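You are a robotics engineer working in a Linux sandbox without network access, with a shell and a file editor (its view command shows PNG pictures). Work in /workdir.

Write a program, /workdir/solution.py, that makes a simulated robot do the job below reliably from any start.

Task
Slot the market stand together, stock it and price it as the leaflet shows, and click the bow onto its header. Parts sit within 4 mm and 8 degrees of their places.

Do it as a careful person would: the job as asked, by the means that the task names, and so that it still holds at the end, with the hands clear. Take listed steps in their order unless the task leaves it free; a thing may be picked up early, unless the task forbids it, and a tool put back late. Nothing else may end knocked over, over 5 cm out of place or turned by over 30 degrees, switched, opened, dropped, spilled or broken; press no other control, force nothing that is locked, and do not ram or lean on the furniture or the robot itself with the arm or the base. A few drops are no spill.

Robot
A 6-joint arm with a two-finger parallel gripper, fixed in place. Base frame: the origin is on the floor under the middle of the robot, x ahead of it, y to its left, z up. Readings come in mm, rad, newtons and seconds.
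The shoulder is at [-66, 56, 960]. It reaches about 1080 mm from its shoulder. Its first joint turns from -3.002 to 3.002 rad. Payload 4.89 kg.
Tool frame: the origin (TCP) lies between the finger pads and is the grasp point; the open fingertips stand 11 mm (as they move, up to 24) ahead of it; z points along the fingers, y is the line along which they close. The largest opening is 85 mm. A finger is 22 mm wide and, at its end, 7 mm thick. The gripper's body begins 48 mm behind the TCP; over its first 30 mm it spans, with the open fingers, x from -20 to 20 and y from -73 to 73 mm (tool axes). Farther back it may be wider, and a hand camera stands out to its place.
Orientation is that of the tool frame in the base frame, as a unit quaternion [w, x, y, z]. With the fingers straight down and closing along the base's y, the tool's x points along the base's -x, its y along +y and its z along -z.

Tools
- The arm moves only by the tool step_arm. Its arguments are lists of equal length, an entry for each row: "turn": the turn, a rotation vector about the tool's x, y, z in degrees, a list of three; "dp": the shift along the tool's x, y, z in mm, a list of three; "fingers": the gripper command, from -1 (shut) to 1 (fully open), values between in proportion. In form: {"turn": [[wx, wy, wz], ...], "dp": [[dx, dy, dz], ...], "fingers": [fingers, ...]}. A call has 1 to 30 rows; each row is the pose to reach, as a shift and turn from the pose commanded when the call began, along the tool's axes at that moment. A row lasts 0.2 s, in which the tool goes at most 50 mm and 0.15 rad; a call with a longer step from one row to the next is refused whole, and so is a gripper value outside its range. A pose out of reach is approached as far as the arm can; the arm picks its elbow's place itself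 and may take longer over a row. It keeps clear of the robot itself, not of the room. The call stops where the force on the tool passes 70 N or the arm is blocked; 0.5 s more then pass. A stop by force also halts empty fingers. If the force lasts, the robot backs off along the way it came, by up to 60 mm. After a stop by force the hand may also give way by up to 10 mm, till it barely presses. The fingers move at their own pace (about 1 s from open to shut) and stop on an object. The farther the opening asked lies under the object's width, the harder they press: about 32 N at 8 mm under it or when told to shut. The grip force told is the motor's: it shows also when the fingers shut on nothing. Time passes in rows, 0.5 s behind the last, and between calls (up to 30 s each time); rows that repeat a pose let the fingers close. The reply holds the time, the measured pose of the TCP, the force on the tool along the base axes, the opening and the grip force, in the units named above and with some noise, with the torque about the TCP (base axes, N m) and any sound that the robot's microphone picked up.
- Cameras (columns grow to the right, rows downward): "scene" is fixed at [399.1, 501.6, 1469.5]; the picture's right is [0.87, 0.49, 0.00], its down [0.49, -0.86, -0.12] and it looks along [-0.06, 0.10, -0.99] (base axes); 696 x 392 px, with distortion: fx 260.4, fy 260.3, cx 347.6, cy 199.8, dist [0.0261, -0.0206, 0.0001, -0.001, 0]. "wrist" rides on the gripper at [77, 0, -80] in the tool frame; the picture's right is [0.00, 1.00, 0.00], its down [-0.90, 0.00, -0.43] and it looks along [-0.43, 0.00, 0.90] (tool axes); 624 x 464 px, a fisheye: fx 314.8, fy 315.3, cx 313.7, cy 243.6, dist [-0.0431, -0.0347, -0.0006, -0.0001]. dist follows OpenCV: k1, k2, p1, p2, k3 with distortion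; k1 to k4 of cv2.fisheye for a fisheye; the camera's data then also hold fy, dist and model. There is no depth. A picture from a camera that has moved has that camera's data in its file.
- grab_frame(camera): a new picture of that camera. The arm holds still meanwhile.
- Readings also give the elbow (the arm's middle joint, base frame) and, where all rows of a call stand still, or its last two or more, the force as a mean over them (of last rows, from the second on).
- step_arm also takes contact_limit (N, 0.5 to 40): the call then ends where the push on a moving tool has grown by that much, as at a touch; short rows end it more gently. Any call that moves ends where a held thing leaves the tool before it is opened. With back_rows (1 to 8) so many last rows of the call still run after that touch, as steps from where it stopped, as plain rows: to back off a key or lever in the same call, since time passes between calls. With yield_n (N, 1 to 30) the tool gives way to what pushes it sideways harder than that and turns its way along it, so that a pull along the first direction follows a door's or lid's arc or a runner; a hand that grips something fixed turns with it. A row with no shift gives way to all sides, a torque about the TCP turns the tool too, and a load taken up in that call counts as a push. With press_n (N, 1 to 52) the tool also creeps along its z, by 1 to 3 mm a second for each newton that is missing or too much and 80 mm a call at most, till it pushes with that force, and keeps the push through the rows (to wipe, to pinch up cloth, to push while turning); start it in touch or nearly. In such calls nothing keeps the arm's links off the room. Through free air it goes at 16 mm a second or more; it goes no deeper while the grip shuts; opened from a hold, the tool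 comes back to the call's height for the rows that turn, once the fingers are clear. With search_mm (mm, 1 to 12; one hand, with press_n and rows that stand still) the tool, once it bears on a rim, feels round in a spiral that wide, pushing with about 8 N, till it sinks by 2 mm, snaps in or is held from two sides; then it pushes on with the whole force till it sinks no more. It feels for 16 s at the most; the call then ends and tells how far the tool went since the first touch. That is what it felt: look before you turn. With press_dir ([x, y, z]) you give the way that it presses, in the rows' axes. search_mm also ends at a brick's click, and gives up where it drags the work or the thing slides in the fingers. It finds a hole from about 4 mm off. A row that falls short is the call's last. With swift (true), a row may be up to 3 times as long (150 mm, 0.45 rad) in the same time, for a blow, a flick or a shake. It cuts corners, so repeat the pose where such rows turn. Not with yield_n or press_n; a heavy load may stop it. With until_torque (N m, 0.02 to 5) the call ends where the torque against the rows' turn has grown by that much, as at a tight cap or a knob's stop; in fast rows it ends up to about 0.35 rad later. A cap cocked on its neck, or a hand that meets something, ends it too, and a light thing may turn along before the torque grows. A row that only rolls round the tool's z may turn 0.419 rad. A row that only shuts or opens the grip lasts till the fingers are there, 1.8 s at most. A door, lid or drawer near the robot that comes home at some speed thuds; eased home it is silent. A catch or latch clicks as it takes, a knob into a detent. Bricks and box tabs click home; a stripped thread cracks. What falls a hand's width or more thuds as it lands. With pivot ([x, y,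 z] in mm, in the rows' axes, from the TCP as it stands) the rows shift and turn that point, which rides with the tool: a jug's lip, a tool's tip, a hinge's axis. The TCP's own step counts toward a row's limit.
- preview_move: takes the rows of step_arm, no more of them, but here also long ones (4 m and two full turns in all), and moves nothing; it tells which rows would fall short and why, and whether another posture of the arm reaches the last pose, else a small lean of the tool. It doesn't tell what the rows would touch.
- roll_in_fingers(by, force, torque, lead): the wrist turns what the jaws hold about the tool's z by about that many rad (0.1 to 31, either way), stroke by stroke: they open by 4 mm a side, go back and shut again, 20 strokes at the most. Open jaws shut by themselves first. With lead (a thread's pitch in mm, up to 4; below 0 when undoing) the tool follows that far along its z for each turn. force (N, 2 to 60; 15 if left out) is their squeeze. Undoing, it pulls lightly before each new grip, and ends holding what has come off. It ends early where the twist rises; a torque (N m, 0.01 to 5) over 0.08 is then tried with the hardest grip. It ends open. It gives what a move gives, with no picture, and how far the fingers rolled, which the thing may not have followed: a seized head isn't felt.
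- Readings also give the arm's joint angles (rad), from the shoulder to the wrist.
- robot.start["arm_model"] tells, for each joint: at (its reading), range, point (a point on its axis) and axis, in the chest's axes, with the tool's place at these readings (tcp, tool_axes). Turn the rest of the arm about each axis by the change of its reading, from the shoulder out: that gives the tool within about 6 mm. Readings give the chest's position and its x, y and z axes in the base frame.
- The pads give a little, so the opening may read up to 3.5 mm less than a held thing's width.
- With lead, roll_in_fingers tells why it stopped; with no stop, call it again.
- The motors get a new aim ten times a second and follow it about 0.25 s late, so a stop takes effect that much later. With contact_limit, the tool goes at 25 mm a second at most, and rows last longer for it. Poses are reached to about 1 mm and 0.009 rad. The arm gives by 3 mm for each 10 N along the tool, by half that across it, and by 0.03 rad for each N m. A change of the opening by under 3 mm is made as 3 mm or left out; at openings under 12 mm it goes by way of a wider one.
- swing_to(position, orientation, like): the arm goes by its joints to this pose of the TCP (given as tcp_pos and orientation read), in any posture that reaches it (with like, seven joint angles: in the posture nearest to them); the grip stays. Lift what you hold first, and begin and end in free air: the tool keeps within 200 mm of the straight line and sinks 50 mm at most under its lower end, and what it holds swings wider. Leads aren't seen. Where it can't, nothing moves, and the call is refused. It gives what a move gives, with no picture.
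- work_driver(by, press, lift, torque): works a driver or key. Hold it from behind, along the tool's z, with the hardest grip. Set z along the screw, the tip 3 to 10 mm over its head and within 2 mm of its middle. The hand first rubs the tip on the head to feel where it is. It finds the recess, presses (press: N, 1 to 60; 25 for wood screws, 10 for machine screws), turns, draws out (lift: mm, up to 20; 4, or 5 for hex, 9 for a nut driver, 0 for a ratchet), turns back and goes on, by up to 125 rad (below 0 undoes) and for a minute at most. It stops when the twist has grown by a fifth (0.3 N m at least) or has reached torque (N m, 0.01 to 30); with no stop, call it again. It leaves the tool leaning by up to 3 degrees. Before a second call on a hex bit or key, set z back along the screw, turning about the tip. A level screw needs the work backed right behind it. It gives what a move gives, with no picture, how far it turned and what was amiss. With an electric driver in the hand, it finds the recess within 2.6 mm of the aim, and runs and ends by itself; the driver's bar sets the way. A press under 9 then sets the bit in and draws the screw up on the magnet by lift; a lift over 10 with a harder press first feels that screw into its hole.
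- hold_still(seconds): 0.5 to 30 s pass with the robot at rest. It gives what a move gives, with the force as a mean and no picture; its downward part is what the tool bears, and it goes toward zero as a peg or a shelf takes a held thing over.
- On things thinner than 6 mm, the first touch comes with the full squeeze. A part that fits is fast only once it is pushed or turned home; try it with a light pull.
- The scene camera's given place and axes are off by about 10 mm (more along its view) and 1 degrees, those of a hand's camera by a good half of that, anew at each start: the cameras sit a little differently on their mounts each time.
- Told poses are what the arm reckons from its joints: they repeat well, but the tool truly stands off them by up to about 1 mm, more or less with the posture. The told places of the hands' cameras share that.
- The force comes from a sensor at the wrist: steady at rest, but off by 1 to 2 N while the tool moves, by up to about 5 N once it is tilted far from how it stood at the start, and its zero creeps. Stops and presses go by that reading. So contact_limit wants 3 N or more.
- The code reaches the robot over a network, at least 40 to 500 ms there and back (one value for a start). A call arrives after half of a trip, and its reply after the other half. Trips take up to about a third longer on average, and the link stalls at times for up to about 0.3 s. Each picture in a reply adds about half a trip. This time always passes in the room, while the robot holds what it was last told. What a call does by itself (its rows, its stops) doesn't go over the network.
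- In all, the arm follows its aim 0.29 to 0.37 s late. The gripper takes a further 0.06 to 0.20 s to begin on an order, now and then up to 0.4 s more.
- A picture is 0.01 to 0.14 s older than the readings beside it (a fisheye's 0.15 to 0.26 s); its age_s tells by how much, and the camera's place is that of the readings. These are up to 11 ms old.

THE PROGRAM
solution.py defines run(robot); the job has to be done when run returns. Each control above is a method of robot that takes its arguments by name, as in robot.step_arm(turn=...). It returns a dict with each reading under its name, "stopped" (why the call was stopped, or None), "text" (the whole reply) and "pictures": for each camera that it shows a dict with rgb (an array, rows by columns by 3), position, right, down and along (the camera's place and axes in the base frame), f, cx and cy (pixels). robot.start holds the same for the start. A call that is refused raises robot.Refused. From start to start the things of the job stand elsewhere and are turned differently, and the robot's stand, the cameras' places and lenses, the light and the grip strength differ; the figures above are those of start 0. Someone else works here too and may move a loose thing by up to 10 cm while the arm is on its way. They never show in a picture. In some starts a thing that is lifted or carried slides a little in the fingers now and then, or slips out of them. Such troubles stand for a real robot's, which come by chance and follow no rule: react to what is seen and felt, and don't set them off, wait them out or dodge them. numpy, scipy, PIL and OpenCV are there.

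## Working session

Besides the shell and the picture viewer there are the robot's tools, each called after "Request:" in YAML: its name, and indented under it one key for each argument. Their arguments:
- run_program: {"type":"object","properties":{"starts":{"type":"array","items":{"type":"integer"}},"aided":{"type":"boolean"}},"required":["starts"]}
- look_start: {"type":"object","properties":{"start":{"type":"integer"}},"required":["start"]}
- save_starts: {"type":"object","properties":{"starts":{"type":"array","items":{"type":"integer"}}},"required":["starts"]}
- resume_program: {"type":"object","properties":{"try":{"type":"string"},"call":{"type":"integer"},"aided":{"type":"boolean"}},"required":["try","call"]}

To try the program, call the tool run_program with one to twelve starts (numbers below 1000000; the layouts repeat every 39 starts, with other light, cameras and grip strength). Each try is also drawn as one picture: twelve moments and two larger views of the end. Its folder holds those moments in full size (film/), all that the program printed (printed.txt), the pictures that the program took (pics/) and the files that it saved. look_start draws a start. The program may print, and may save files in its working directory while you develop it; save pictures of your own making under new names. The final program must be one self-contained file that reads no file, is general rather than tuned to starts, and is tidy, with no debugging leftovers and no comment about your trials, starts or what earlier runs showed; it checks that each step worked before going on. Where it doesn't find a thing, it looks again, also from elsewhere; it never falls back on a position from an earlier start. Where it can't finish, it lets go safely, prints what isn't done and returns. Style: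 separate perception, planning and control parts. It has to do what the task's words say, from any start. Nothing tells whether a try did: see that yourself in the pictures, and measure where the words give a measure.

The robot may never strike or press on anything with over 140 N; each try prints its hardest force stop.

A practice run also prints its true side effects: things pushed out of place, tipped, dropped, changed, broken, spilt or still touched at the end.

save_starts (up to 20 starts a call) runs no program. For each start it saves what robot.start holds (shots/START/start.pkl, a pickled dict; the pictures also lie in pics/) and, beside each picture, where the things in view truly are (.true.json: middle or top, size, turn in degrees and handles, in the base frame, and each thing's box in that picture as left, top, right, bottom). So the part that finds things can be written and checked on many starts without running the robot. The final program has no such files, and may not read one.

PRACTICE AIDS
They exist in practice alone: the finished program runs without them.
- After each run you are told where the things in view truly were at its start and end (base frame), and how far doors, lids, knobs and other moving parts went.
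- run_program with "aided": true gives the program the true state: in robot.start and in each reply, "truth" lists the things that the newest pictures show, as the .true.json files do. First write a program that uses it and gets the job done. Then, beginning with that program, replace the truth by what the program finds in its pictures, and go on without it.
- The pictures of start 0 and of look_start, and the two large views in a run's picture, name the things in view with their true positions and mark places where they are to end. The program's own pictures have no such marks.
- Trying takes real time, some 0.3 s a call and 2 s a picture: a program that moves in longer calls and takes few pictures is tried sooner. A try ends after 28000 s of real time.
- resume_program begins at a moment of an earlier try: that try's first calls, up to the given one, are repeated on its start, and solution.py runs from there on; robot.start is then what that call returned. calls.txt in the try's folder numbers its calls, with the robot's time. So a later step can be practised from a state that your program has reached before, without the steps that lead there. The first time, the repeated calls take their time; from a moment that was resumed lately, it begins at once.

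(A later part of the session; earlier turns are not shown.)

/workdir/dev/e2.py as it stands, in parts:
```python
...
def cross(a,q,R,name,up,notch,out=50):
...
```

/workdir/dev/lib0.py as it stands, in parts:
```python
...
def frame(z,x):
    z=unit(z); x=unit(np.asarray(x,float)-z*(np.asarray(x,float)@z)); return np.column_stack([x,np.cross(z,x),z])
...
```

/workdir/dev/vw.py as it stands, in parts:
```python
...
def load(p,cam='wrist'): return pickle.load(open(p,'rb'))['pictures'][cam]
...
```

```bash
mkdir -p /workdir/src && cd /workdir && cat > src/p1.py <<'E'
"""Builds, stocks and prices the market stand as its leaflet shows, and clicks the bow on.

Lengths are in mm and angles in degrees. A pose is a 4 x 4 matrix in the robot's base frame.
A part's own frame has its origin in the middle of its underside; once the part is in the
stand, x points to the stand's right, y to its back and z up.
"""
import itertools
import math

import cv2
import numpy as np
from scipy.spatial.transform import Rotation

# ======================================================================================
# Geometry
# ======================================================================================

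X, Y, Z = np.eye(3)
inv = np.linalg.inv


def unit(v):
    v = np.asarray(v, float)
    return v / np.maximum(np.linalg.norm(v, axis=-1, keepdims=True), 1e-9)


def pose_of(axes, origin):
    pose = np.eye(4)
    pose[:3, :3], pose[:3, 3] = axes, origin
    return pose


def shift(*offset):
    return pose_of(np.eye(3), np.ravel(offset))


def turn(axis, degrees):
    return pose_of(Rotation.from_rotvec(np.multiply(axis, math.radians(degrees))).as_matrix(), 0)


def twist(step):
    """The small motion with this shift (mm) and rotation vector (degrees)."""
    return pose_of(Rotation.from_rotvec(np.radians(step[3:])).as_matrix(), step[:3])


def apply(pose, points):
    return np.asarray(points, float) @ pose[:3, :3].T + pose[:3, 3]


def rotation_between(a, b):
    """The rotation vector (degrees) that turns pose a into pose b, along a's axes."""
    return np.degrees(Rotation.from_matrix(a[:3, :3].T @ b[:3, :3]).as_rotvec())


def distance(a, b):
    return float(np.linalg.norm(a[:3, 3] - b[:3, 3]))


def angle(a, b):
    return float(np.linalg.norm(rotation_between(a, b)))


def blend(a, b, share):
    axes = (a @ turn(rotation_between(a, b), share))[:3, :3]
    return pose_of(axes, a[:3, 3] + share * (b[:3, 3] - a[:3, 3]))


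def yaw_of(pose):
    return math.degrees(math.atan2(pose[1, 0], pose[0, 0]))


def lean_of(pose):
    return math.degrees(math.acos(np.clip(pose[2, 2], -1, 1)))


def at_height(pose, z):
    return shift(Z * (z - pose[2, 3])) @ pose


E
cat > src/p2.py <<'E'
# ======================================================================================
# The kit: shapes of its parts, and their places as the leaflet shows them
# ======================================================================================

TABLE = 760.0


def box(x0, x1, y0, y1, z0, z1):
    return [x0, y0, z0, x1, y1, z1, 0]


def drum(radius, z0, z1):
    return [-radius, -radius, z0, radius, radius, z1, 1]


def loop(corners, dark=0):
    """Edge samples (point, tangent, direction to the darker side) round a polygon."""
    corners = np.asarray(corners, float)
    return np.vstack([line(a, b, dark * np.cross(Z, unit(b - a)))
                      for a, b in zip(corners, np.roll(corners, -1, 0))])


def line(a, b, dark=(0, 0, 0)):
    a, b = np.asarray(a, float), np.asarray(b, float)
    length = np.linalg.norm(b - a)
    count = max(3, int(1.4 * math.sqrt(length)))
    points = a + np.outer(np.linspace(0, 1, count + 2)[1:-1], b - a)
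    return np.hstack([points, np.tile(np.r_[unit(b - a), dark], (count, 1))])


def rectangle(x, y, z, width, depth, dark=0):
    return loop([(x + i * width / 2, y + j * depth / 2, z)
                 for i, j in ((-1, -1), (1, -1), (1, 1), (-1, 1))], dark)


def circle(x, y, z, radius, dark=0, count=32):
    around = np.arange(count) * 2 * math.pi / count
    out = np.column_stack([np.cos(around), np.sin(around), 0 * around])
    return np.hstack([out * radius + (x, y, z), np.cross(Z, out), -dark * out])


def plate(outline, thickness, normal):
    """The edges of an upright plate whose outline is given as (along, up) pairs."""
    along, half = (Y if normal[0] else X), normal * thickness / 2
    corners = np.array([a * along + z * Z for a, z in outline])
    return np.vstack([loop(corners - half), loop(corners + half)]
                     + [line(c - half, c + half) for c in corners])


def slab(width, depth, height):
    return plate([(-width / 2, 0), (width / 2, 0), (width / 2, height), (-width / 2, height)], depth, Y)


class Shape:
    """Solids (boxes and drums), sharp edges, and round walls and domes that show as contours."""

    def __init__(self, solids, edges, walls=(), dome=None):
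        self.solids, self.edges = np.array(solids, float), np.vstack(edges)
        self.walls, self.dome = walls, dome
        self.low, self.high = self.solids[:, :3].min(0), self.solids[:, 3:6].max(0)
        self.middle = (self.low + self.high) / 2
        self.skin = np.vstack([surface_points(solid, 6) for solid in self.solids])

    def outline(self, eye):
        """The edge samples, with the contours as they are seen from this point."""
        edges, out = [self.edges], math.hypot(eye[0], eye[1])
        for (radius, z0, z1), sign in itertools.product(self.walls, (-1, 1)):
            if out > radius + 3:
                bearing = math.atan2(eye[1], eye[0]) + sign * math.acos(radius / out)
                foot = radius * np.array([math.cos(bearing), math.sin(bearing), 0])
                edges.append(line(foot + z0 * Z, foot + z1 * Z))
        if self.dome:
            radius, z = self.dome
            sight = eye - z * Z
            near = radius / max(np.linalg.norm(sight), radius + 1)
            across = unit(np.cross(sight, Z) + 1e-6 * X)
            axes = np.array([across, np.cross(unit(sight), across), unit(sight)])
            ring = circle(0, 0, radius * near, radius * math.sqrt(1 - near ** 2), count=48)
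            ring = (ring.reshape(-1, 3) @ axes).reshape(-1, 9)
            edges.append(ring[ring[:, 2] > 0] + np.r_[0, 0, z, np.zeros(6)])
        return np.vstack(edges)


def surface_points(solid, spacing):
    low, high = np.asarray(solid[:3], float), np.asarray(solid[3:6], float)
    ticks = [np.linspace(a, b, int((b - a) / spacing) + 2) for a, b in zip(low, high)]
    grid = np.stack(np.meshgrid(*ticks), -1).reshape(-1, 3)
    points = grid[((grid == low) | (grid == high)).any(1)]
    if solid[6]:
        points[:, :2] = unit(points[:, :2]) * np.abs(points[:, :2]).max(1, keepdims=True)
    return points


SIDE_X = 112.0                      # the sides stand this far left and right of the middle
SHELF_Y = (-64.4, -2.7, 59.0)       # front, middle and back shelf
STEP_Z = (41.0, 76.0, 111.0)        # the steps that they rest on, above a side's underside
RISER_Y = (-101.4, -33.0, 28.5, 92.7)
STRIP_Y, HEADER_Y = -105.0, 102.6
SIDE_Z = 7.0                        # a side's underside above the base's
WELL_X, WELL_Z = (-78.75, -26.25, 26.25), 4.0
CARD_X, CARD_Y = 78.5, -8.0


def side_shape():
    outline = [(-80, 0), (-80, 11), (-114.3, 11), (-114.3, 34), (-108.6, 34), (-108.6, 23), (-101.4, 23)]
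    solids = [box(-3, 3, -80, 80, 0, 11), box(-3, 3, -114.3, 112.2, 11, 23), box(-3, 3, -114.3, -108.6, 23, 34),
              box(-3, 3, 92.7, 112.2, 23, 206.5), box(-3, 3, 92.7, 99, 206.5, 231),
              box(-3, 3, 106.2, 112.2, 206.5, 231)]
    for y, z, front, back in zip(SHELF_Y, STEP_Z, RISER_Y, RISER_Y[1:]):
        outline += [(front, z), (y - 12, z), (y - 12, z + 12), (y + 12, z + 12), (y + 12, z), (back, z)]
        solids += [box(-3, 3, front, back, 23, z), box(-3, 3, y - 12, y + 12, z, z + 12)]
    outline += [(92.7, 231), (99, 231), (99, 206.5), (106.2, 206.5), (106.2, 231), (112.2, 231),
                (112.2, 11), (80, 11), (80, 0)]
    return Shape(solids, [plate(outline, 6, X)])


def board_shape(height, notch):
    """The name strip or the header: a board with a notch underneath for each side."""
    outline = [(-128, height), (-128, 0)]
    for x in (-SIDE_X, SIDE_X):
        outline += [(x - 3.6, 0), (x - 3.6, notch), (x + 3.6, notch), (x + 3.6, 0)]
    return Shape([box(-128, 128, -3, 3, 0, height)], [plate(outline + [(128, 0), (128, height)], 6, Y)])


BASE = Shape([box(-135, 135, -116, 116, 0, 18)],
             [slab(270, 232, 18)] + [rectangle(x, 0, 18, 9, 164, dark=1) for x in (-SIDE_X, SIDE_X)])
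SIDE = side_shape()
STRIP = board_shape(26, 8)
HEADER = board_shape(62, 12)
SHELF = Shape([box(-128, 128, -28, 28, 0, 14)],
              [slab(256, 56, 14), rectangle(CARD_X, CARD_Y, 14, 47.5, 5, dark=1)]
              + [rectangle(x, 0, 14, 9, 27, dark=1) for x in (-SIDE_X, SIDE_X)]
              + [circle(x, 0, 14, 21.75, dark=1) for x in WELL_X])
CARD = Shape([box(-22, 22, -1, 1, 0, 48)], [slab(44, 2, 48)])
FIZZER = Shape([drum(20, 0, 24), drum(18.3, 24, 32), drum(12, 32, 40), drum(4, 40, 43.5)],
               [circle(0, 0, 0, 20)], walls=[(20, 0, 24)], dome=(20, 24))
CANDLE = Shape([drum(20, 0, 50)], [circle(0, 0, 0, 20), circle(0, 0, 49.5, 19.8)], walls=[(20, 0, 49)])
LOTION = Shape([drum(20, 0, 46), drum(15, 46, 50), drum(12, 50, 72)],
               [circle(0, 0, 0, 20), circle(0, 0, 46, 20), circle(0, 0, 71.5, 11.8), circle(0, 0, 52.5, 12.2)],
               walls=[(20, 0, 46), (12, 53, 71)])
BOW = Shape([box(-9, 9, -6, 6, 0, 28), box(-38, 38, -15, 15, 16, 60), box(-22, 22, -17, 17, 28, 69)],
            [slab(18, 12, 28)])

RACK_X, RACK_Y = (-128.5, -92.0), -31.5
HOLDER_X, HOLDER_Y = (-46.0, 11.6, 69.0), -132.5
TRAY = Shape([box(-145, 145, -149, 149, 0, 8)]
             + [box(x - 9, x + 9, RACK_Y - 89.5, RACK_Y + 89.5, 8, 18) for x in RACK_X]
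             + [box(x - 27.5, x + 27.5, HOLDER_Y - 6, HOLDER_Y + 6, 8, 18) for x in HOLDER_X]
             + [box(x - 10, x + 10, y - 8, y + 8, 8, 18) for x in (-70, 70) for y in (110, 139)]
             + [box(121.5, 126.5, -128, -96, 8, 26)],
             [slab(290, 298, 8)] + [rectangle(x, RACK_Y, 18, 18, 179) for x in RACK_X]
             + [rectangle(x, HOLDER_Y, 18, 55, 12) for x in HOLDER_X])

E
cat > src/p3.py <<'E'
# ======================================================================================
# Perception
# ======================================================================================


class Thing:
    """Something with a shape, and where it was last seen (pose is None while that is unknown)."""

    def __init__(self, name, shape, colour=None, pose=None):
        self.name, self.shape, self.colour, self.pose = name, shape, colour, pose

    @property
    def middle(self):
        return apply(self.pose, self.shape.middle)


def tip_depth(opening):
    """How far the fingertips stand ahead of the TCP."""
    return math.sqrt(57.1 ** 2 - (opening / 2 - 5.2) ** 2) - 32.7


def finger_boxes(opening):
    """The two fingers and their links in the tool frame."""
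    tip, half = tip_depth(opening), opening / 2
    one = [box(-11, 11, half, half + 7.5, tip - 6, tip), box(-11, 11, half, half + 14, tip - 40, tip - 6),
           box(-14, 14, half, half + 26, tip - 45, tip - 38), box(-20, 20, half, half + 34, tip - 58, tip - 45),
           box(-20, 20, 0.6 * half, 0.4 * half + 46, tip - 72, tip - 56), box(-20, 20, 0, 0.4 * half + 58, -100, tip - 72)]
    return np.array(one + [[b[0], -b[4], b[2], b[3], -b[1], b[5], 0] for b in one])


def blocked(eye, points, solids):
    """Which of the sight lines from eye to points pass through one of the solids."""
    way = (points - eye)[:, None]
    way = np.where(np.abs(way) < 1e-6, 1e-6, way)
    low, high = (solids[:, :3] + 0.3 - eye) / way, (solids[:, 3:6] - 0.3 - eye) / way
    enter, leave = np.minimum(low, high), np.maximum(low, high)
    first, last = enter.max(2), leave.min(2)
    if solids[:, 6].any():
        flat = (way[..., :2] ** 2).sum(2)
        nearest = -(way[..., :2] @ eye[:2]) / flat
        spread = nearest ** 2 - (eye[:2] @ eye[:2] - (solids[:, 3] - 0.4) ** 2) / flat
        spread = np.where(solids[:, 6] > 0, np.sign(spread) * np.sqrt(np.abs(spread)), np.inf)
        first, last = np.maximum(first, nearest - spread), np.minimum(last, nearest + spread)
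    return ((first < last) & (first < 1) & (last > 0)).any(1)


class Camera:
    """What has been learnt about the wrist camera: its mounting error and its colour cast."""

    def __init__(self):
        self.mount, self.white = np.eye(4), np.ones(3, np.float32)


class Picture:
    def __init__(self, data, camera, hand, opening):
        self.camera, self.hand = camera, hand
        self.fingers = finger_boxes(opening) + np.array([-1.5, -1.5, -1.5, 1.5, 1.5, 1.5, 0])
        u, _, v = np.linalg.svd(np.column_stack([data["right"], data["down"], data["along"]]))
        self.told = pose_of(u @ v, data["position"])
        self.focal, self.centre = np.array([data["f"], data["fy"]]), np.array([data["cx"], data["cy"]])
        self.lens = np.r_[data["dist"][3::-1], 1]
        self.image = cv2.GaussianBlur(data["rgb"].astype(np.float32), (0, 0), 0.6)

    @property
    def pose(self):
        return self.told @ self.camera.mount

    def pixels(self, local):
        """Where points given in the camera's frame show in the picture."""
        out = np.maximum(np.hypot(local[..., 0], local[..., 1]), 1e-9)
        off_axis = np.minimum(np.arctan2(out, local[..., 2]), 1.3)
        scale = off_axis * np.polyval(self.lens, off_axis ** 2) / out
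        return local[..., :2] * scale[..., None] * self.focal + self.centre

    def project(self, points):
        return self.pixels(apply(inv(self.pose), points))

    def rays(self, pixels):
        flat = (np.asarray(pixels, float) - self.centre) / self.focal
        off_axis = bent = np.linalg.norm(flat, axis=-1, keepdims=True)
        for _ in range(12):
            off_axis = np.minimum(bent / np.polyval(self.lens, off_axis ** 2), 1.3)
        return np.concatenate([unit(flat) * np.sin(off_axis), np.cos(off_axis)], -1) @ self.pose[:3, :3].T

    def framed(self, pixels):
        return (((pixels > 4) & (pixels < np.array(self.image.shape[1::-1]) - 5)).all(-1)
                & (np.linalg.norm(pixels - self.centre, axis=-1) < 0.93 * self.focal[0]))

    def colours(self, pixels):
        pixels = np.asarray(pixels, np.float32)
        return cv2.remap(self.image, pixels[..., 0], pixels[..., 1], cv2.INTER_CUBIC, borderMode=cv2.BORDER_REPLICATE)

    def shows(self, points, things):
        """Which points are in the picture and hidden by neither the hand nor one of the things."""
        seen, eye = self.framed(self.project(points)), self.pose[:3, 3]
        screens = [(t.pose, t.shape.solids) for t in things if t.pose is not None]
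        for pose, solids in screens + [(self.hand, self.fingers)]:
            into = inv(pose)
            seen[seen] = ~blocked(apply(into, eye), apply(into, points[seen]), solids)
        return seen


class Edges:
    """The colour edges that a picture has near a thing's outline, and how they tie to its pose."""

    PEAKS = 4

    def __init__(self, picture, thing, things, reach):
        to_camera = inv(picture.pose) @ thing.pose
        samples = thing.shape.outline(inv(to_camera)[:3, 3])
        samples = samples[picture.shows(apply(thing.pose, samples[:, :3]), things)]
        local = apply(to_camera, samples[:, :3])
        pixels = picture.pixels(local)
        slope = np.stack([(picture.pixels(local + 0.01 * axis) - pixels) / 0.01 for axis in (X, Y, Z)], -1)
        tangent = np.einsum("nij,nj->ni", slope, samples[:, 3:6] @ to_camera[:3, :3].T)
        tangent = unit(tangent)
        normal = tangent[:, ::-1] * (1, -1)
        by_camera = np.einsum("ni,nij->nj", normal, slope)
        by_thing = by_camera @ to_camera[:3, :3]
        self.by_pose = np.hstack([by_thing, np.radians(np.cross(samples[:, :3] - thing.shape.middle, by_thing))])
        self.by_mount = -np.hstack([by_camera, np.radians(np.cross(local, by_camera))])
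        self.samples, self.pixels, self.normal = samples, pixels, normal
        self.offsets = self.weights = np.zeros((len(samples), self.PEAKS))
        if len(samples):
            darker = np.sign((by_thing * samples[:, 6:]).sum(1))
            self.measure(picture, pixels, tangent, normal, darker, thing.colour, reach)

    def measure(self, picture, pixels, tangent, normal, darker, colour, reach):
        steps = np.arange(-2 * int(reach) - 6, 2 * int(reach) + 7) / 2
        scan = pixels[:, None] + steps[:, None] * normal[:, None]
        profile = sum(picture.colours(scan + side * tangent[:, None]) for side in (-1, 0, 1)) / 3
        change = (profile[:, 2:] - profile[:, :-2]) / (profile[:, 1:-1].mean(2, keepdims=True) + 30)
        strength = np.linalg.norm(change, axis=2)
        before, at, after = strength[:, 1:-3], strength[:, 2:-2], strength[:, 3:-1]
        weight = at ** 2 / (at ** 2 + 0.06 ** 2) * ((at > before) & (at >= after))
        weight *= change[:, 2:-2].sum(2) * darker[:, None] <= 0
        if colour is not None:
            own = likeness(profile / picture.camera.white, colour)
            weight *= 0.3 + 0.7 * np.maximum(own[:, :-6], own[:, 6:])
        place = steps[3:-3] + 0.25 * (after - before) / np.maximum(2 * at - before - after, 1e-6)
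        best = np.argsort(-weight / (1 + (steps[3:-3] / reach) ** 2), 1)[:, :self.PEAKS]
        self.offsets = np.clip(np.take_along_axis(place, best, 1), -2 * reach, 2 * reach)
        self.weights = np.take_along_axis(weight, best, 1)


def agree(slopes, offsets, weights, pull, guesses, widths):
    """Robust least squares from several guesses at once: the best step and each sample's support.

    The unknowns are scaled so that their prior has unit spread; pull is where that prior lies.
    """
    steps, slopes = np.asarray(guesses, np.float32), slopes.astype(np.float32)
    offsets, weights = offsets.astype(np.float32), weights.astype(np.float32)
    squares = (slopes[:, :, None] * slopes[:, None]).reshape(len(slopes), -1)
    size = slopes.shape[1]
    for width in widths:
        misses = offsets - (steps @ slopes.T)[..., None]
        support = weights * np.exp(-0.5 * (misses / width) ** 2)
        pick = support.argmax(2)[..., None]
        miss, support = (np.take_along_axis(a, pick, 2)[..., 0] for a in (misses, support))
        score = support.sum(1) - 0.5 * ((steps - pull) ** 2).sum(1)
        trust = support / max(width, 0.9) ** 2
        stiffness = (trust @ squares).reshape(-1, size, size) + np.eye(size)
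        force = (trust * miss) @ slopes + pull - steps
        steps = steps + np.linalg.solve(stiffness, force[..., None])[..., 0].astype(np.float32)
    return steps[score.argmax()].astype(float), support[score.argmax()]


def moved(thing, step):
    return thing.pose @ shift(thing.shape.middle) @ twist(step) @ shift(-thing.shape.middle)


def fit(thing, pictures, things, spread):
    """Moves a thing's pose onto the edges in the pictures; returns the share of its outline found.

    spread holds the expected error of the pose: three shifts and three turns in the thing's axes.
    """
    spread, pull, support = np.array(spread, float), np.zeros(6), np.zeros(1)
    random = np.random.default_rng(0)
    nearest = min(np.linalg.norm(thing.middle - picture.pose[:3, 3]) for picture in pictures)
    stray = max(spread[:3].max(), math.radians(spread[3:].max()) * (thing.shape.high - thing.shape.middle).max())
    reach = np.clip(2.5 * stray * pictures[0].focal[0] / nearest, 4, 24)
    for count, scale, far, widths in ((60, 1.2, reach, (3, 2, 1.5, 1, 1)), (20, 0.6, reach, (2, 1.5, 1, 1)),
                                      (0, 0, 3, (1, 0.7, 0.7, 0.7))):
        edges = [Edges(picture, thing, things, far) for picture in pictures]
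        slopes, offsets, weights = (np.vstack([getattr(e, key) for e in edges])
                                    for key in ("by_pose", "offsets", "weights"))
        if len(slopes) < 12:
            return 0.0
        guesses = np.vstack([np.zeros(6), scale * random.standard_normal((count, 6)) * (spread > 0)])
        step, support = agree(slopes * spread, offsets, weights, pull, guesses, widths)
        thing.pose, pull = moved(thing, step * spread), pull - step
    return float(support.mean())


def calibrate(camera, pictures, marks, things):
    """Finds the camera's mounting error together with the poses of flat things seen in all pictures."""
    spread = np.r_[[8, 8, 8, 1, 1, 1], np.tile([8, 8, 0, 0, 0, 2], len(marks))]
    for reach, widths in ((8, (4, 3, 2)), (5, (2, 1.5, 1)), (3, (1, 0.7, 0.7)), (3, (0.7, 0.7))):
        slopes, offsets, weights = [], [], []
        for picture, (k, mark) in itertools.product(pictures, enumerate(marks, 1)):
            edges = Edges(picture, mark, things, reach)
            rows = np.zeros((len(edges.offsets), len(spread)))
            rows[:, :6], rows[:, 6 * k:6 * k + 6] = edges.by_mount, edges.by_pose
            slopes.append(rows * spread)
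            offsets.append(edges.offsets)
            weights.append(edges.weights)
        step, support = agree(np.vstack(slopes), np.vstack(offsets), np.vstack(weights), 0,
                              np.zeros((1, len(spread))), widths)
        step = (step * spread).reshape(-1, 6)
        camera.mount = camera.mount @ twist(step[0])
        for mark, own in zip(marks, step[1:]):
            mark.pose = moved(mark, own)
    return float(support.mean())


E
cat > dev/tv.py <<'E'
import sys,pickle,glob,time,os
for f in sorted(glob.glob('/workdir/src/p[1-9].py')): exec(compile(open(f).read(),f,'exec'))
np.set_printoptions(suppress=True,precision=2,linewidth=200)
U=np.array([1,-1,0])/2**.5; V=np.array([1,1,0])/2**.5
CAM_IN_HAND=pose_of(np.column_stack([[0,1,0],unit([-0.903,0,-0.4296]),unit([-0.4296,0,0.903])]),[77,0,-80.])
def loadp(f,cam,w=85):
    r=pickle.load(open(f,'rb')); d=r['pictures']['wrist']
    if 'pose' in r: hand=pose_of(r['pose'][1],r['pose'][0]); w=r['pose'][2]
    else: hand=pose_of(np.column_stack([d['right'],d['down'],d['along']]),d['position'])@inv(CAM_IN_HAND)
    p=Picture(d,cam,hand,w); p.truth=r.get('truth'); p.file=f; p.rgb=d['rgb']; return p
def draw(p,things,marks=None,s=2,skin=False):
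    im=cv2.resize(np.clip(p.image[:,:,::-1]*1.15,0,255).astype(np.uint8),None,fx=s,fy=s,interpolation=cv2.INTER_CUBIC)
    for t in marks or things:
        if t.pose is None: continue
        e=Edges(p,t,things,3)
        sup=(e.weights*np.exp(-.5*(e.offsets/.7)**2)).max(1) if len(e.offsets) else []
        for q,k in zip(e.pixels,sup): cv2.circle(im,tuple(((q+.5)*s*16-8).astype(int)),16,(0,255,0) if k>.4 else (0,0,255),-1,cv2.LINE_AA,4)
    return im[::-1,::-1]
def tpose(t,shape):
    return shift(t['centre'])@turn(Z,t['yaw'])@shift(-shape.middle)
def show(T,ref=np.eye(4)):
    D=inv(ref)@T; return '%s %s'%(D[:3,3].round(2),rotation_between(np.eye(4),D).round(2))
E
cat > /tmp/t.py <<'E'
exec(open('/workdir/dev/tv.py').read())
cam=Camera()
P=[loadp(f,cam) for f in sorted(glob.glob('runs/006_start16/b*.pkl'))]
base=Thing('base',BASE,pose=shift(398,661,760)@turn(Z,-45)); H=shift(733,564,760)@turn(Z,-45)
tray=Thing('tray',TRAY,pose=H@shift(0,-139,0))
sides=[Thing('side',SIDE,pose=tray.pose@shift(x,RACK_Y,8)) for x in RACK_X]
sh=[Thing('shelf',SHELF,pose=shift(*c,776)@turn(Z,-44.2)) for c in ((251,930),(192,869),(133,808))]
things=[base,tray]+sides+sh
for p in P:
    t=time.time(); b=Thing('base',BASE,pose=base.pose); q=fit(b,[p],[b]+things[1:],(5,5,4,.5,.5,1)); print(show(p.told,base.pose)[:28],round(q,2),show(b.pose,base.pose),round(time.time()-t,2))
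print(calibrate(cam,P,[base],things),show(cam.mount),show(base.pose))
print(calibrate(cam,P,[base]+sh,things),show(cam.mount),show(base.pose))
for p in P:
    b=Thing('base',BASE,pose=base.pose); q=fit(b,[p],[b]+things[1:],(2,2,0,0,0,1)); print(round(q,2),show(b.pose,base.pose))
cv2.imwrite('view/a.png',draw(P[1],things))
E
python /tmp/t.py
```

```text
[  -0.21 -150.68  330.4 ] [  0.77 [-3.7   0.12  0.34] [-0.13  0.39 -0.37] 0.06
[  0.   -41.01 300.6 ] [  0. 0.73 [-3.45 -0.23 -0.98] [-0.37  0.39 -0.44] 0.06
[ 59.75 -31.18 300.6 ] [  99 0.73 [-1.02 -4.36 -1.13] [-0.19  0.41 -0.37] 0.02
[ 39.1   19.87 321.4 ] [154. 0.73 [ 2.83 -3.65 -0.59] [-0.18  0.03 -0.49] 0.02
[   0.07 -101.05  331.1 ] [  0.73 [-4.5   0.19 -0.06] [-0.34  0.42 -0.36] 0.02
[-80.47 -20.22 300.4 ] [108. 0.69 [ 0.23  3.59 -0.85] [ 0.21 -0.08 -0.34] 0.02
[-110.45  -70.71  170.2 ] [  0.74 [-3.11  0.12 -1.97] [ 0.2   0.34 -0.37] 0.02
[-110.03   12.73  170.5 ] [  0.75 [-3.54 -1.65 -1.96] [ 0.21  0.31 -0.46] 0.02
[ 89.87 -77.71 199.4 ] [  0. 0.71 [-3.14  0.7  -0.27] [-0.04  0.63 -0.46] 0.02
[  -1.13 -307.03  126.  ] [  0.71 [-3.98  1.24 -0.66] [-0.09  0.57 -0.01] 0.02
0.6905460953712463 [-2.61 -0.04 -0.97] [ 0.02 -0.26 -0.6 ] [397.84 660.54 760.  ] [  0.    0.  -44.9]
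0.7188634276390076 [-2.73  0.08 -1.16] [ 0.01 -0.24 -0.38] [397.93 660.66 760.  ] [  0.     0.   -45.11]
0.72 [0.24 0.12 0.  ] [ 0.    0.   -0.01]
0.73 [ 0.14 -0.22  0.  ] [0.   0.   0.04]
0.73 [ 0.07 -0.26  0.  ] [ 0.    0.   -0.02]
0.71 [-0.16 -0.    0.  ] [ 0.    0.   -0.06]
0.7 [-0.27  0.08  0.  ] [ 0.    0.   -0.03]
0.69 [ 0.51 -0.18  0.  ] [0.   0.   0.07]
0.72 [0.05 0.78 0.  ] [0.   0.   0.06]
0.72 [-0.07 -0.69  0.  ] [ 0.    0.   -0.01]
0.66 [-0.01  0.15  0.  ] [ 0.    0.   -0.03]
0.71 [-0.49  0.58  0.  ] [ 0.    0.   -0.08]
```

View /workdir/view/a.png

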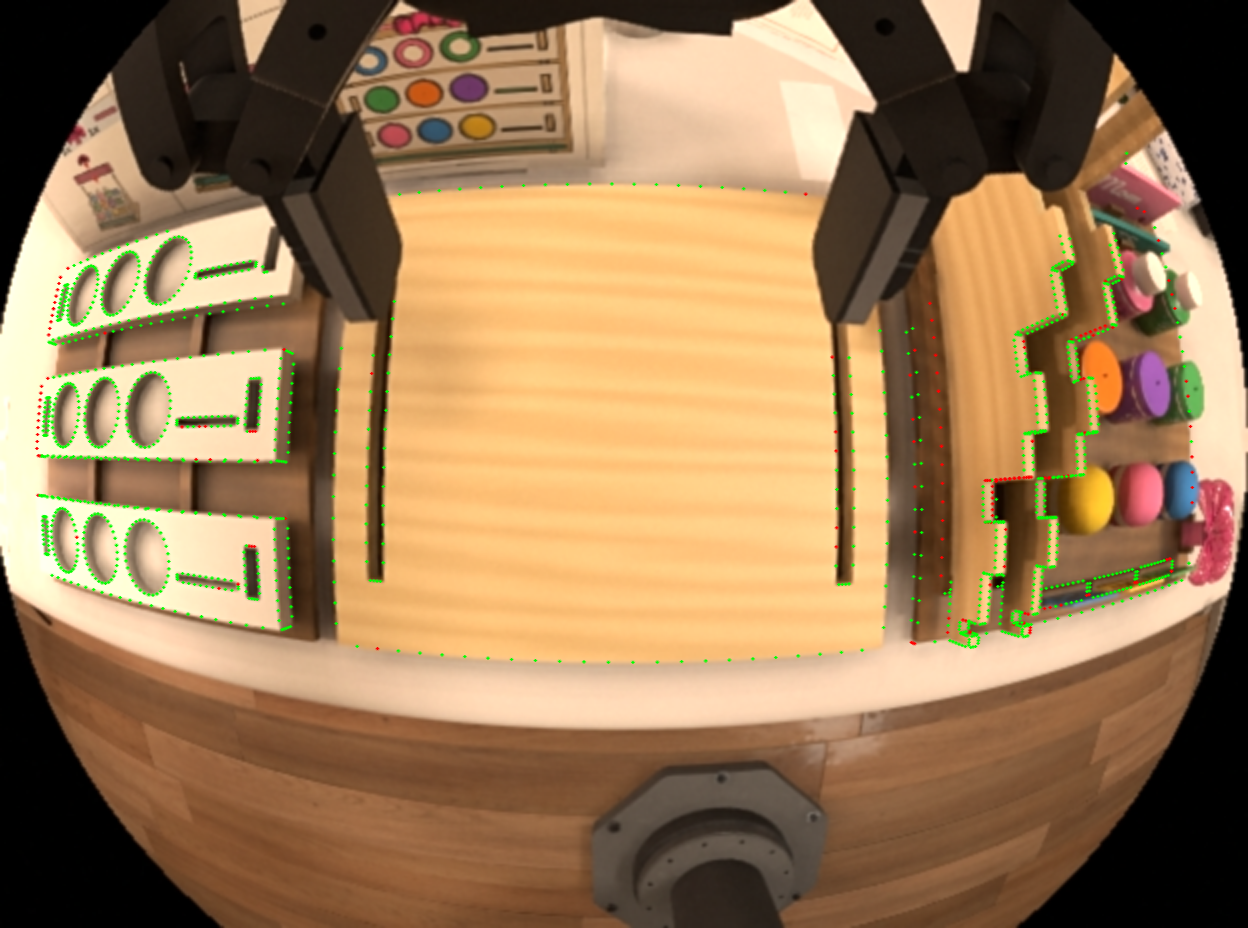

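```bash
cd /workdir; ls; ls src dev runs | head -100; cat src/p1.py
```

```text
dev
pics
runs
shots
solution.py
src
start0
view
dev:
cal0.py
e1.py
e2.py
e3.py
lib0.py
lib1.py
m16.npy
reach.py
t1.py
track.py
tv.py
vw.py

runs:
002_start1
004_start16
005_start16
006_start16
007_start16
008_start16
009_start16
010_start16
011_start16
012_start16
013_start16
014_start16
015_start16
016_start16
017_start16
018_start16
019_start16
020_start16
021_start16
022_start133
022_start172
022_start211
022_start250
022_start55
022_start94

src:
p1.py
p2.py
p3.py
"""Builds, stocks and prices the market stand as its leaflet shows, and clicks the bow on.

Lengths are in mm and angles in degrees. A pose is a 4 x 4 matrix in the robot's base frame.
A part's own frame has its origin in the middle of its underside; once the part is in the
stand, x points to the stand's right, y to its back and z up.
"""
import itertools
import math

import cv2
import numpy as np
from scipy.spatial.transform import Rotation

# ======================================================================================
# Geometry
# ======================================================================================

X, Y, Z = np.eye(3)
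inv = np.linalg.inv


def unit(v):
    v = np.asarray(v, float)
    return v / np.maximum(np.linalg.norm(v, axis=-1, keepdims=True), 1e-9)


def pose_of(axes, origin):
    pose = np.eye(4)
    pose[:3, :3], pose[:3, 3] = axes, origin
    return pose


def shift(*offset):
    return pose_of(np.eye(3), np.ravel(offset))


def turn(axis, degrees):
    return pose_of(Rotation.from_rotvec(np.multiply(axis, math.radians(degrees))).as_matrix(), 0)


def twist(step):
    """The small motion with this shift (mm) and rotation vector (degrees)."""
    return pose_of(Rotation.from_rotvec(np.radians(step[3:])).as_matrix(), step[:3])


def apply(pose, points):
    return np.asarray(points, float) @ pose[:3, :3].T + pose[:3, 3]


def rotation_between(a, b):
    """The rotation vector (degrees) that turns pose a into pose b, along a's axes."""
    return np.degrees(Rotation.from_matrix(a[:3, :3].T @ b[:3, :3]).as_rotvec())


def distance(a, b):
    return float(np.linalg.norm(a[:3, 3] - b[:3, 3]))


def angle(a, b):
    return float(np.linalg.norm(rotation_between(a, b)))


def blend(a, b, share):
    axes = (a @ turn(rotation_between(a, b), share))[:3, :3]
    return pose_of(axes, a[:3, 3] + share * (b[:3, 3] - a[:3, 3]))


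def yaw_of(pose):
    return math.degrees(math.atan2(pose[1, 0], pose[0, 0]))


def lean_of(pose):
    return math.degrees(math.acos(np.clip(pose[2, 2], -1, 1)))


def at_height(pose, z):
    return shift(Z * (z - pose[2, 3])) @ pose
```

```bash
cd /workdir; cat src/p2.py
```

```text
# ======================================================================================
# The kit: shapes of its parts, and their places as the leaflet shows them
# ======================================================================================

TABLE = 760.0


def box(x0, x1, y0, y1, z0, z1):
    return [x0, y0, z0, x1, y1, z1, 0]


def drum(radius, z0, z1):
    return [-radius, -radius, z0, radius, radius, z1, 1]


def loop(corners, dark=0):
    """Edge samples (point, tangent, direction to the darker side) round a polygon."""
    corners = np.asarray(corners, float)
    return np.vstack([line(a, b, dark * np.cross(Z, unit(b - a)))
                      for a, b in zip(corners, np.roll(corners, -1, 0))])


def line(a, b, dark=(0, 0, 0)):
    a, b = np.asarray(a, float), np.asarray(b, float)
    length = np.linalg.norm(b - a)
    count = max(3, int(1.4 * math.sqrt(length)))
    points = a + np.outer(np.linspace(0, 1, count + 2)[1:-1], b - a)
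    return np.hstack([points, np.tile(np.r_[unit(b - a), dark], (count, 1))])


def rectangle(x, y, z, width, depth, dark=0):
    return loop([(x + i * width / 2, y + j * depth / 2, z)
                 for i, j in ((-1, -1), (1, -1), (1, 1), (-1, 1))], dark)


def circle(x, y, z, radius, dark=0, count=32):
    around = np.arange(count) * 2 * math.pi / count
    out = np.column_stack([np.cos(around), np.sin(around), 0 * around])
    return np.hstack([out * radius + (x, y, z), np.cross(Z, out), -dark * out])


def plate(outline, thickness, normal):
    """The edges of an upright plate whose outline is given as (along, up) pairs."""
    along, half = (Y if normal[0] else X), normal * thickness / 2
    corners = np.array([a * along + z * Z for a, z in outline])
    return np.vstack([loop(corners - half), loop(corners + half)]
                     + [line(c - half, c + half) for c in corners])


def slab(width, depth, height):
    return plate([(-width / 2, 0), (width / 2, 0), (width / 2, height), (-width / 2, height)], depth, Y)


class Shape:
    """Solids (boxes and drums), sharp edges, and round walls and domes that show as contours."""

    def __init__(self, solids, edges, walls=(), dome=None):
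        self.solids, self.edges = np.array(solids, float), np.vstack(edges)
        self.walls, self.dome = walls, dome
        self.low, self.high = self.solids[:, :3].min(0), self.solids[:, 3:6].max(0)
        self.middle = (self.low + self.high) / 2
        self.skin = np.vstack([surface_points(solid, 6) for solid in self.solids])

    def outline(self, eye):
        """The edge samples, with the contours as they are seen from this point."""
        edges, out = [self.edges], math.hypot(eye[0], eye[1])
        for (radius, z0, z1), sign in itertools.product(self.walls, (-1, 1)):
            if out > radius + 3:
                bearing = math.atan2(eye[1], eye[0]) + sign * math.acos(radius / out)
                foot = radius * np.array([math.cos(bearing), math.sin(bearing), 0])
                edges.append(line(foot + z0 * Z, foot + z1 * Z))
        if self.dome:
            radius, z = self.dome
            sight = eye - z * Z
            near = radius / max(np.linalg.norm(sight), radius + 1)
            across = unit(np.cross(sight, Z) + 1e-6 * X)
            axes = np.array([across, np.cross(unit(sight), across), unit(sight)])
            ring = circle(0, 0, radius * near, radius * math.sqrt(1 - near ** 2), count=48)
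            ring = (ring.reshape(-1, 3) @ axes).reshape(-1, 9)
            edges.append(ring[ring[:, 2] > 0] + np.r_[0, 0, z, np.zeros(6)])
        return np.vstack(edges)


def surface_points(solid, spacing):
    low, high = np.asarray(solid[:3], float), np.asarray(solid[3:6], float)
    ticks = [np.linspace(a, b, int((b - a) / spacing) + 2) for a, b in zip(low, high)]
    grid = np.stack(np.meshgrid(*ticks), -1).reshape(-1, 3)
    points = grid[((grid == low) | (grid == high)).any(1)]
    if solid[6]:
        points[:, :2] = unit(points[:, :2]) * np.abs(points[:, :2]).max(1, keepdims=True)
    return points


SIDE_X = 112.0                      # the sides stand this far left and right of the middle
SHELF_Y = (-64.4, -2.7, 59.0)       # front, middle and back shelf
STEP_Z = (41.0, 76.0, 111.0)        # the steps that they rest on, above a side's underside
RISER_Y = (-101.4, -33.0, 28.5, 92.7)
STRIP_Y, HEADER_Y = -105.0, 102.6
SIDE_Z = 7.0                        # a side's underside above the base's
WELL_X, WELL_Z = (-78.75, -26.25, 26.25), 4.0
CARD_X, CARD_Y = 78.5, -8.0


def side_shape():
    outline = [(-80, 0), (-80, 11), (-114.3, 11), (-114.3, 34), (-108.6, 34), (-108.6, 23), (-101.4, 23)]
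    solids = [box(-3, 3, -80, 80, 0, 11), box(-3, 3, -114.3, 112.2, 11, 23), box(-3, 3, -114.3, -108.6, 23, 34),
              box(-3, 3, 92.7, 112.2, 23, 206.5), box(-3, 3, 92.7, 99, 206.5, 231),
              box(-3, 3, 106.2, 112.2, 206.5, 231)]
    for y, z, front, back in zip(SHELF_Y, STEP_Z, RISER_Y, RISER_Y[1:]):
        outline += [(front, z), (y - 12, z), (y - 12, z + 12), (y + 12, z + 12), (y + 12, z), (back, z)]
        solids += [box(-3, 3, front, back, 23, z), box(-3, 3, y - 12, y + 12, z, z + 12)]
    outline += [(92.7, 231), (99, 231), (99, 206.5), (106.2, 206.5), (106.2, 231), (112.2, 231),
                (112.2, 11), (80, 11), (80, 0)]
    return Shape(solids, [plate(outline, 6, X)])


def board_shape(height, notch):
    """The name strip or the header: a board with a notch underneath for each side."""
    outline = [(-128, height), (-128, 0)]
    for x in (-SIDE_X, SIDE_X):
        outline += [(x - 3.6, 0), (x - 3.6, notch), (x + 3.6, notch), (x + 3.6, 0)]
    return Shape([box(-128, 128, -3, 3, 0, height)], [plate(outline + [(128, 0), (128, height)], 6, Y)])


BASE = Shape([box(-135, 135, -116, 116, 0, 18)],
             [slab(270, 232, 18)] + [rectangle(x, 0, 18, 9, 164, dark=1) for x in (-SIDE_X, SIDE_X)])
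SIDE = side_shape()
STRIP = board_shape(26, 8)
HEADER = board_shape(62, 12)
SHELF = Shape([box(-128, 128, -28, 28, 0, 14)],
              [slab(256, 56, 14), rectangle(CARD_X, CARD_Y, 14, 47.5, 5, dark=1)]
              + [rectangle(x, 0, 14, 9, 27, dark=1) for x in (-SIDE_X, SIDE_X)]
              + [circle(x, 0, 14, 21.75, dark=1) for x in WELL_X])
CARD = Shape([box(-22, 22, -1, 1, 0, 48)], [slab(44, 2, 48)])
FIZZER = Shape([drum(20, 0, 24), drum(18.3, 24, 32), drum(12, 32, 40), drum(4, 40, 43.5)],
               [circle(0, 0, 0, 20)], walls=[(20, 0, 24)], dome=(20, 24))
CANDLE = Shape([drum(20, 0, 50)], [circle(0, 0, 0, 20), circle(0, 0, 49.5, 19.8)], walls=[(20, 0, 49)])
LOTION = Shape([drum(20, 0, 46), drum(15, 46, 50), drum(12, 50, 72)],
               [circle(0, 0, 0, 20), circle(0, 0, 46, 20), circle(0, 0, 71.5, 11.8), circle(0, 0, 52.5, 12.2)],
               walls=[(20, 0, 46), (12, 53, 71)])
BOW = Shape([box(-9, 9, -6, 6, 0, 28), box(-38, 38, -15, 15, 16, 60), box(-22, 22, -17, 17, 28, 69)],
            [slab(18, 12, 28)])

RACK_X, RACK_Y = (-128.5, -92.0), -31.5
HOLDER_X, HOLDER_Y = (-46.0, 11.6, 69.0), -132.5
TRAY = Shape([box(-145, 145, -149, 149, 0, 8)]
             + [box(x - 9, x + 9, RACK_Y - 89.5, RACK_Y + 89.5, 8, 18) for x in RACK_X]
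             + [box(x - 27.5, x + 27.5, HOLDER_Y - 6, HOLDER_Y + 6, 8, 18) for x in HOLDER_X]
             + [box(x - 10, x + 10, y - 8, y + 8, 8, 18) for x in (-70, 70) for y in (110, 139)]
             + [box(121.5, 126.5, -128, -96, 8, 26)],
             [slab(290, 298, 8)] + [rectangle(x, RACK_Y, 18, 18, 179) for x in RACK_X]
             + [rectangle(x, HOLDER_Y, 18, 55, 12) for x in HOLDER_X])
```

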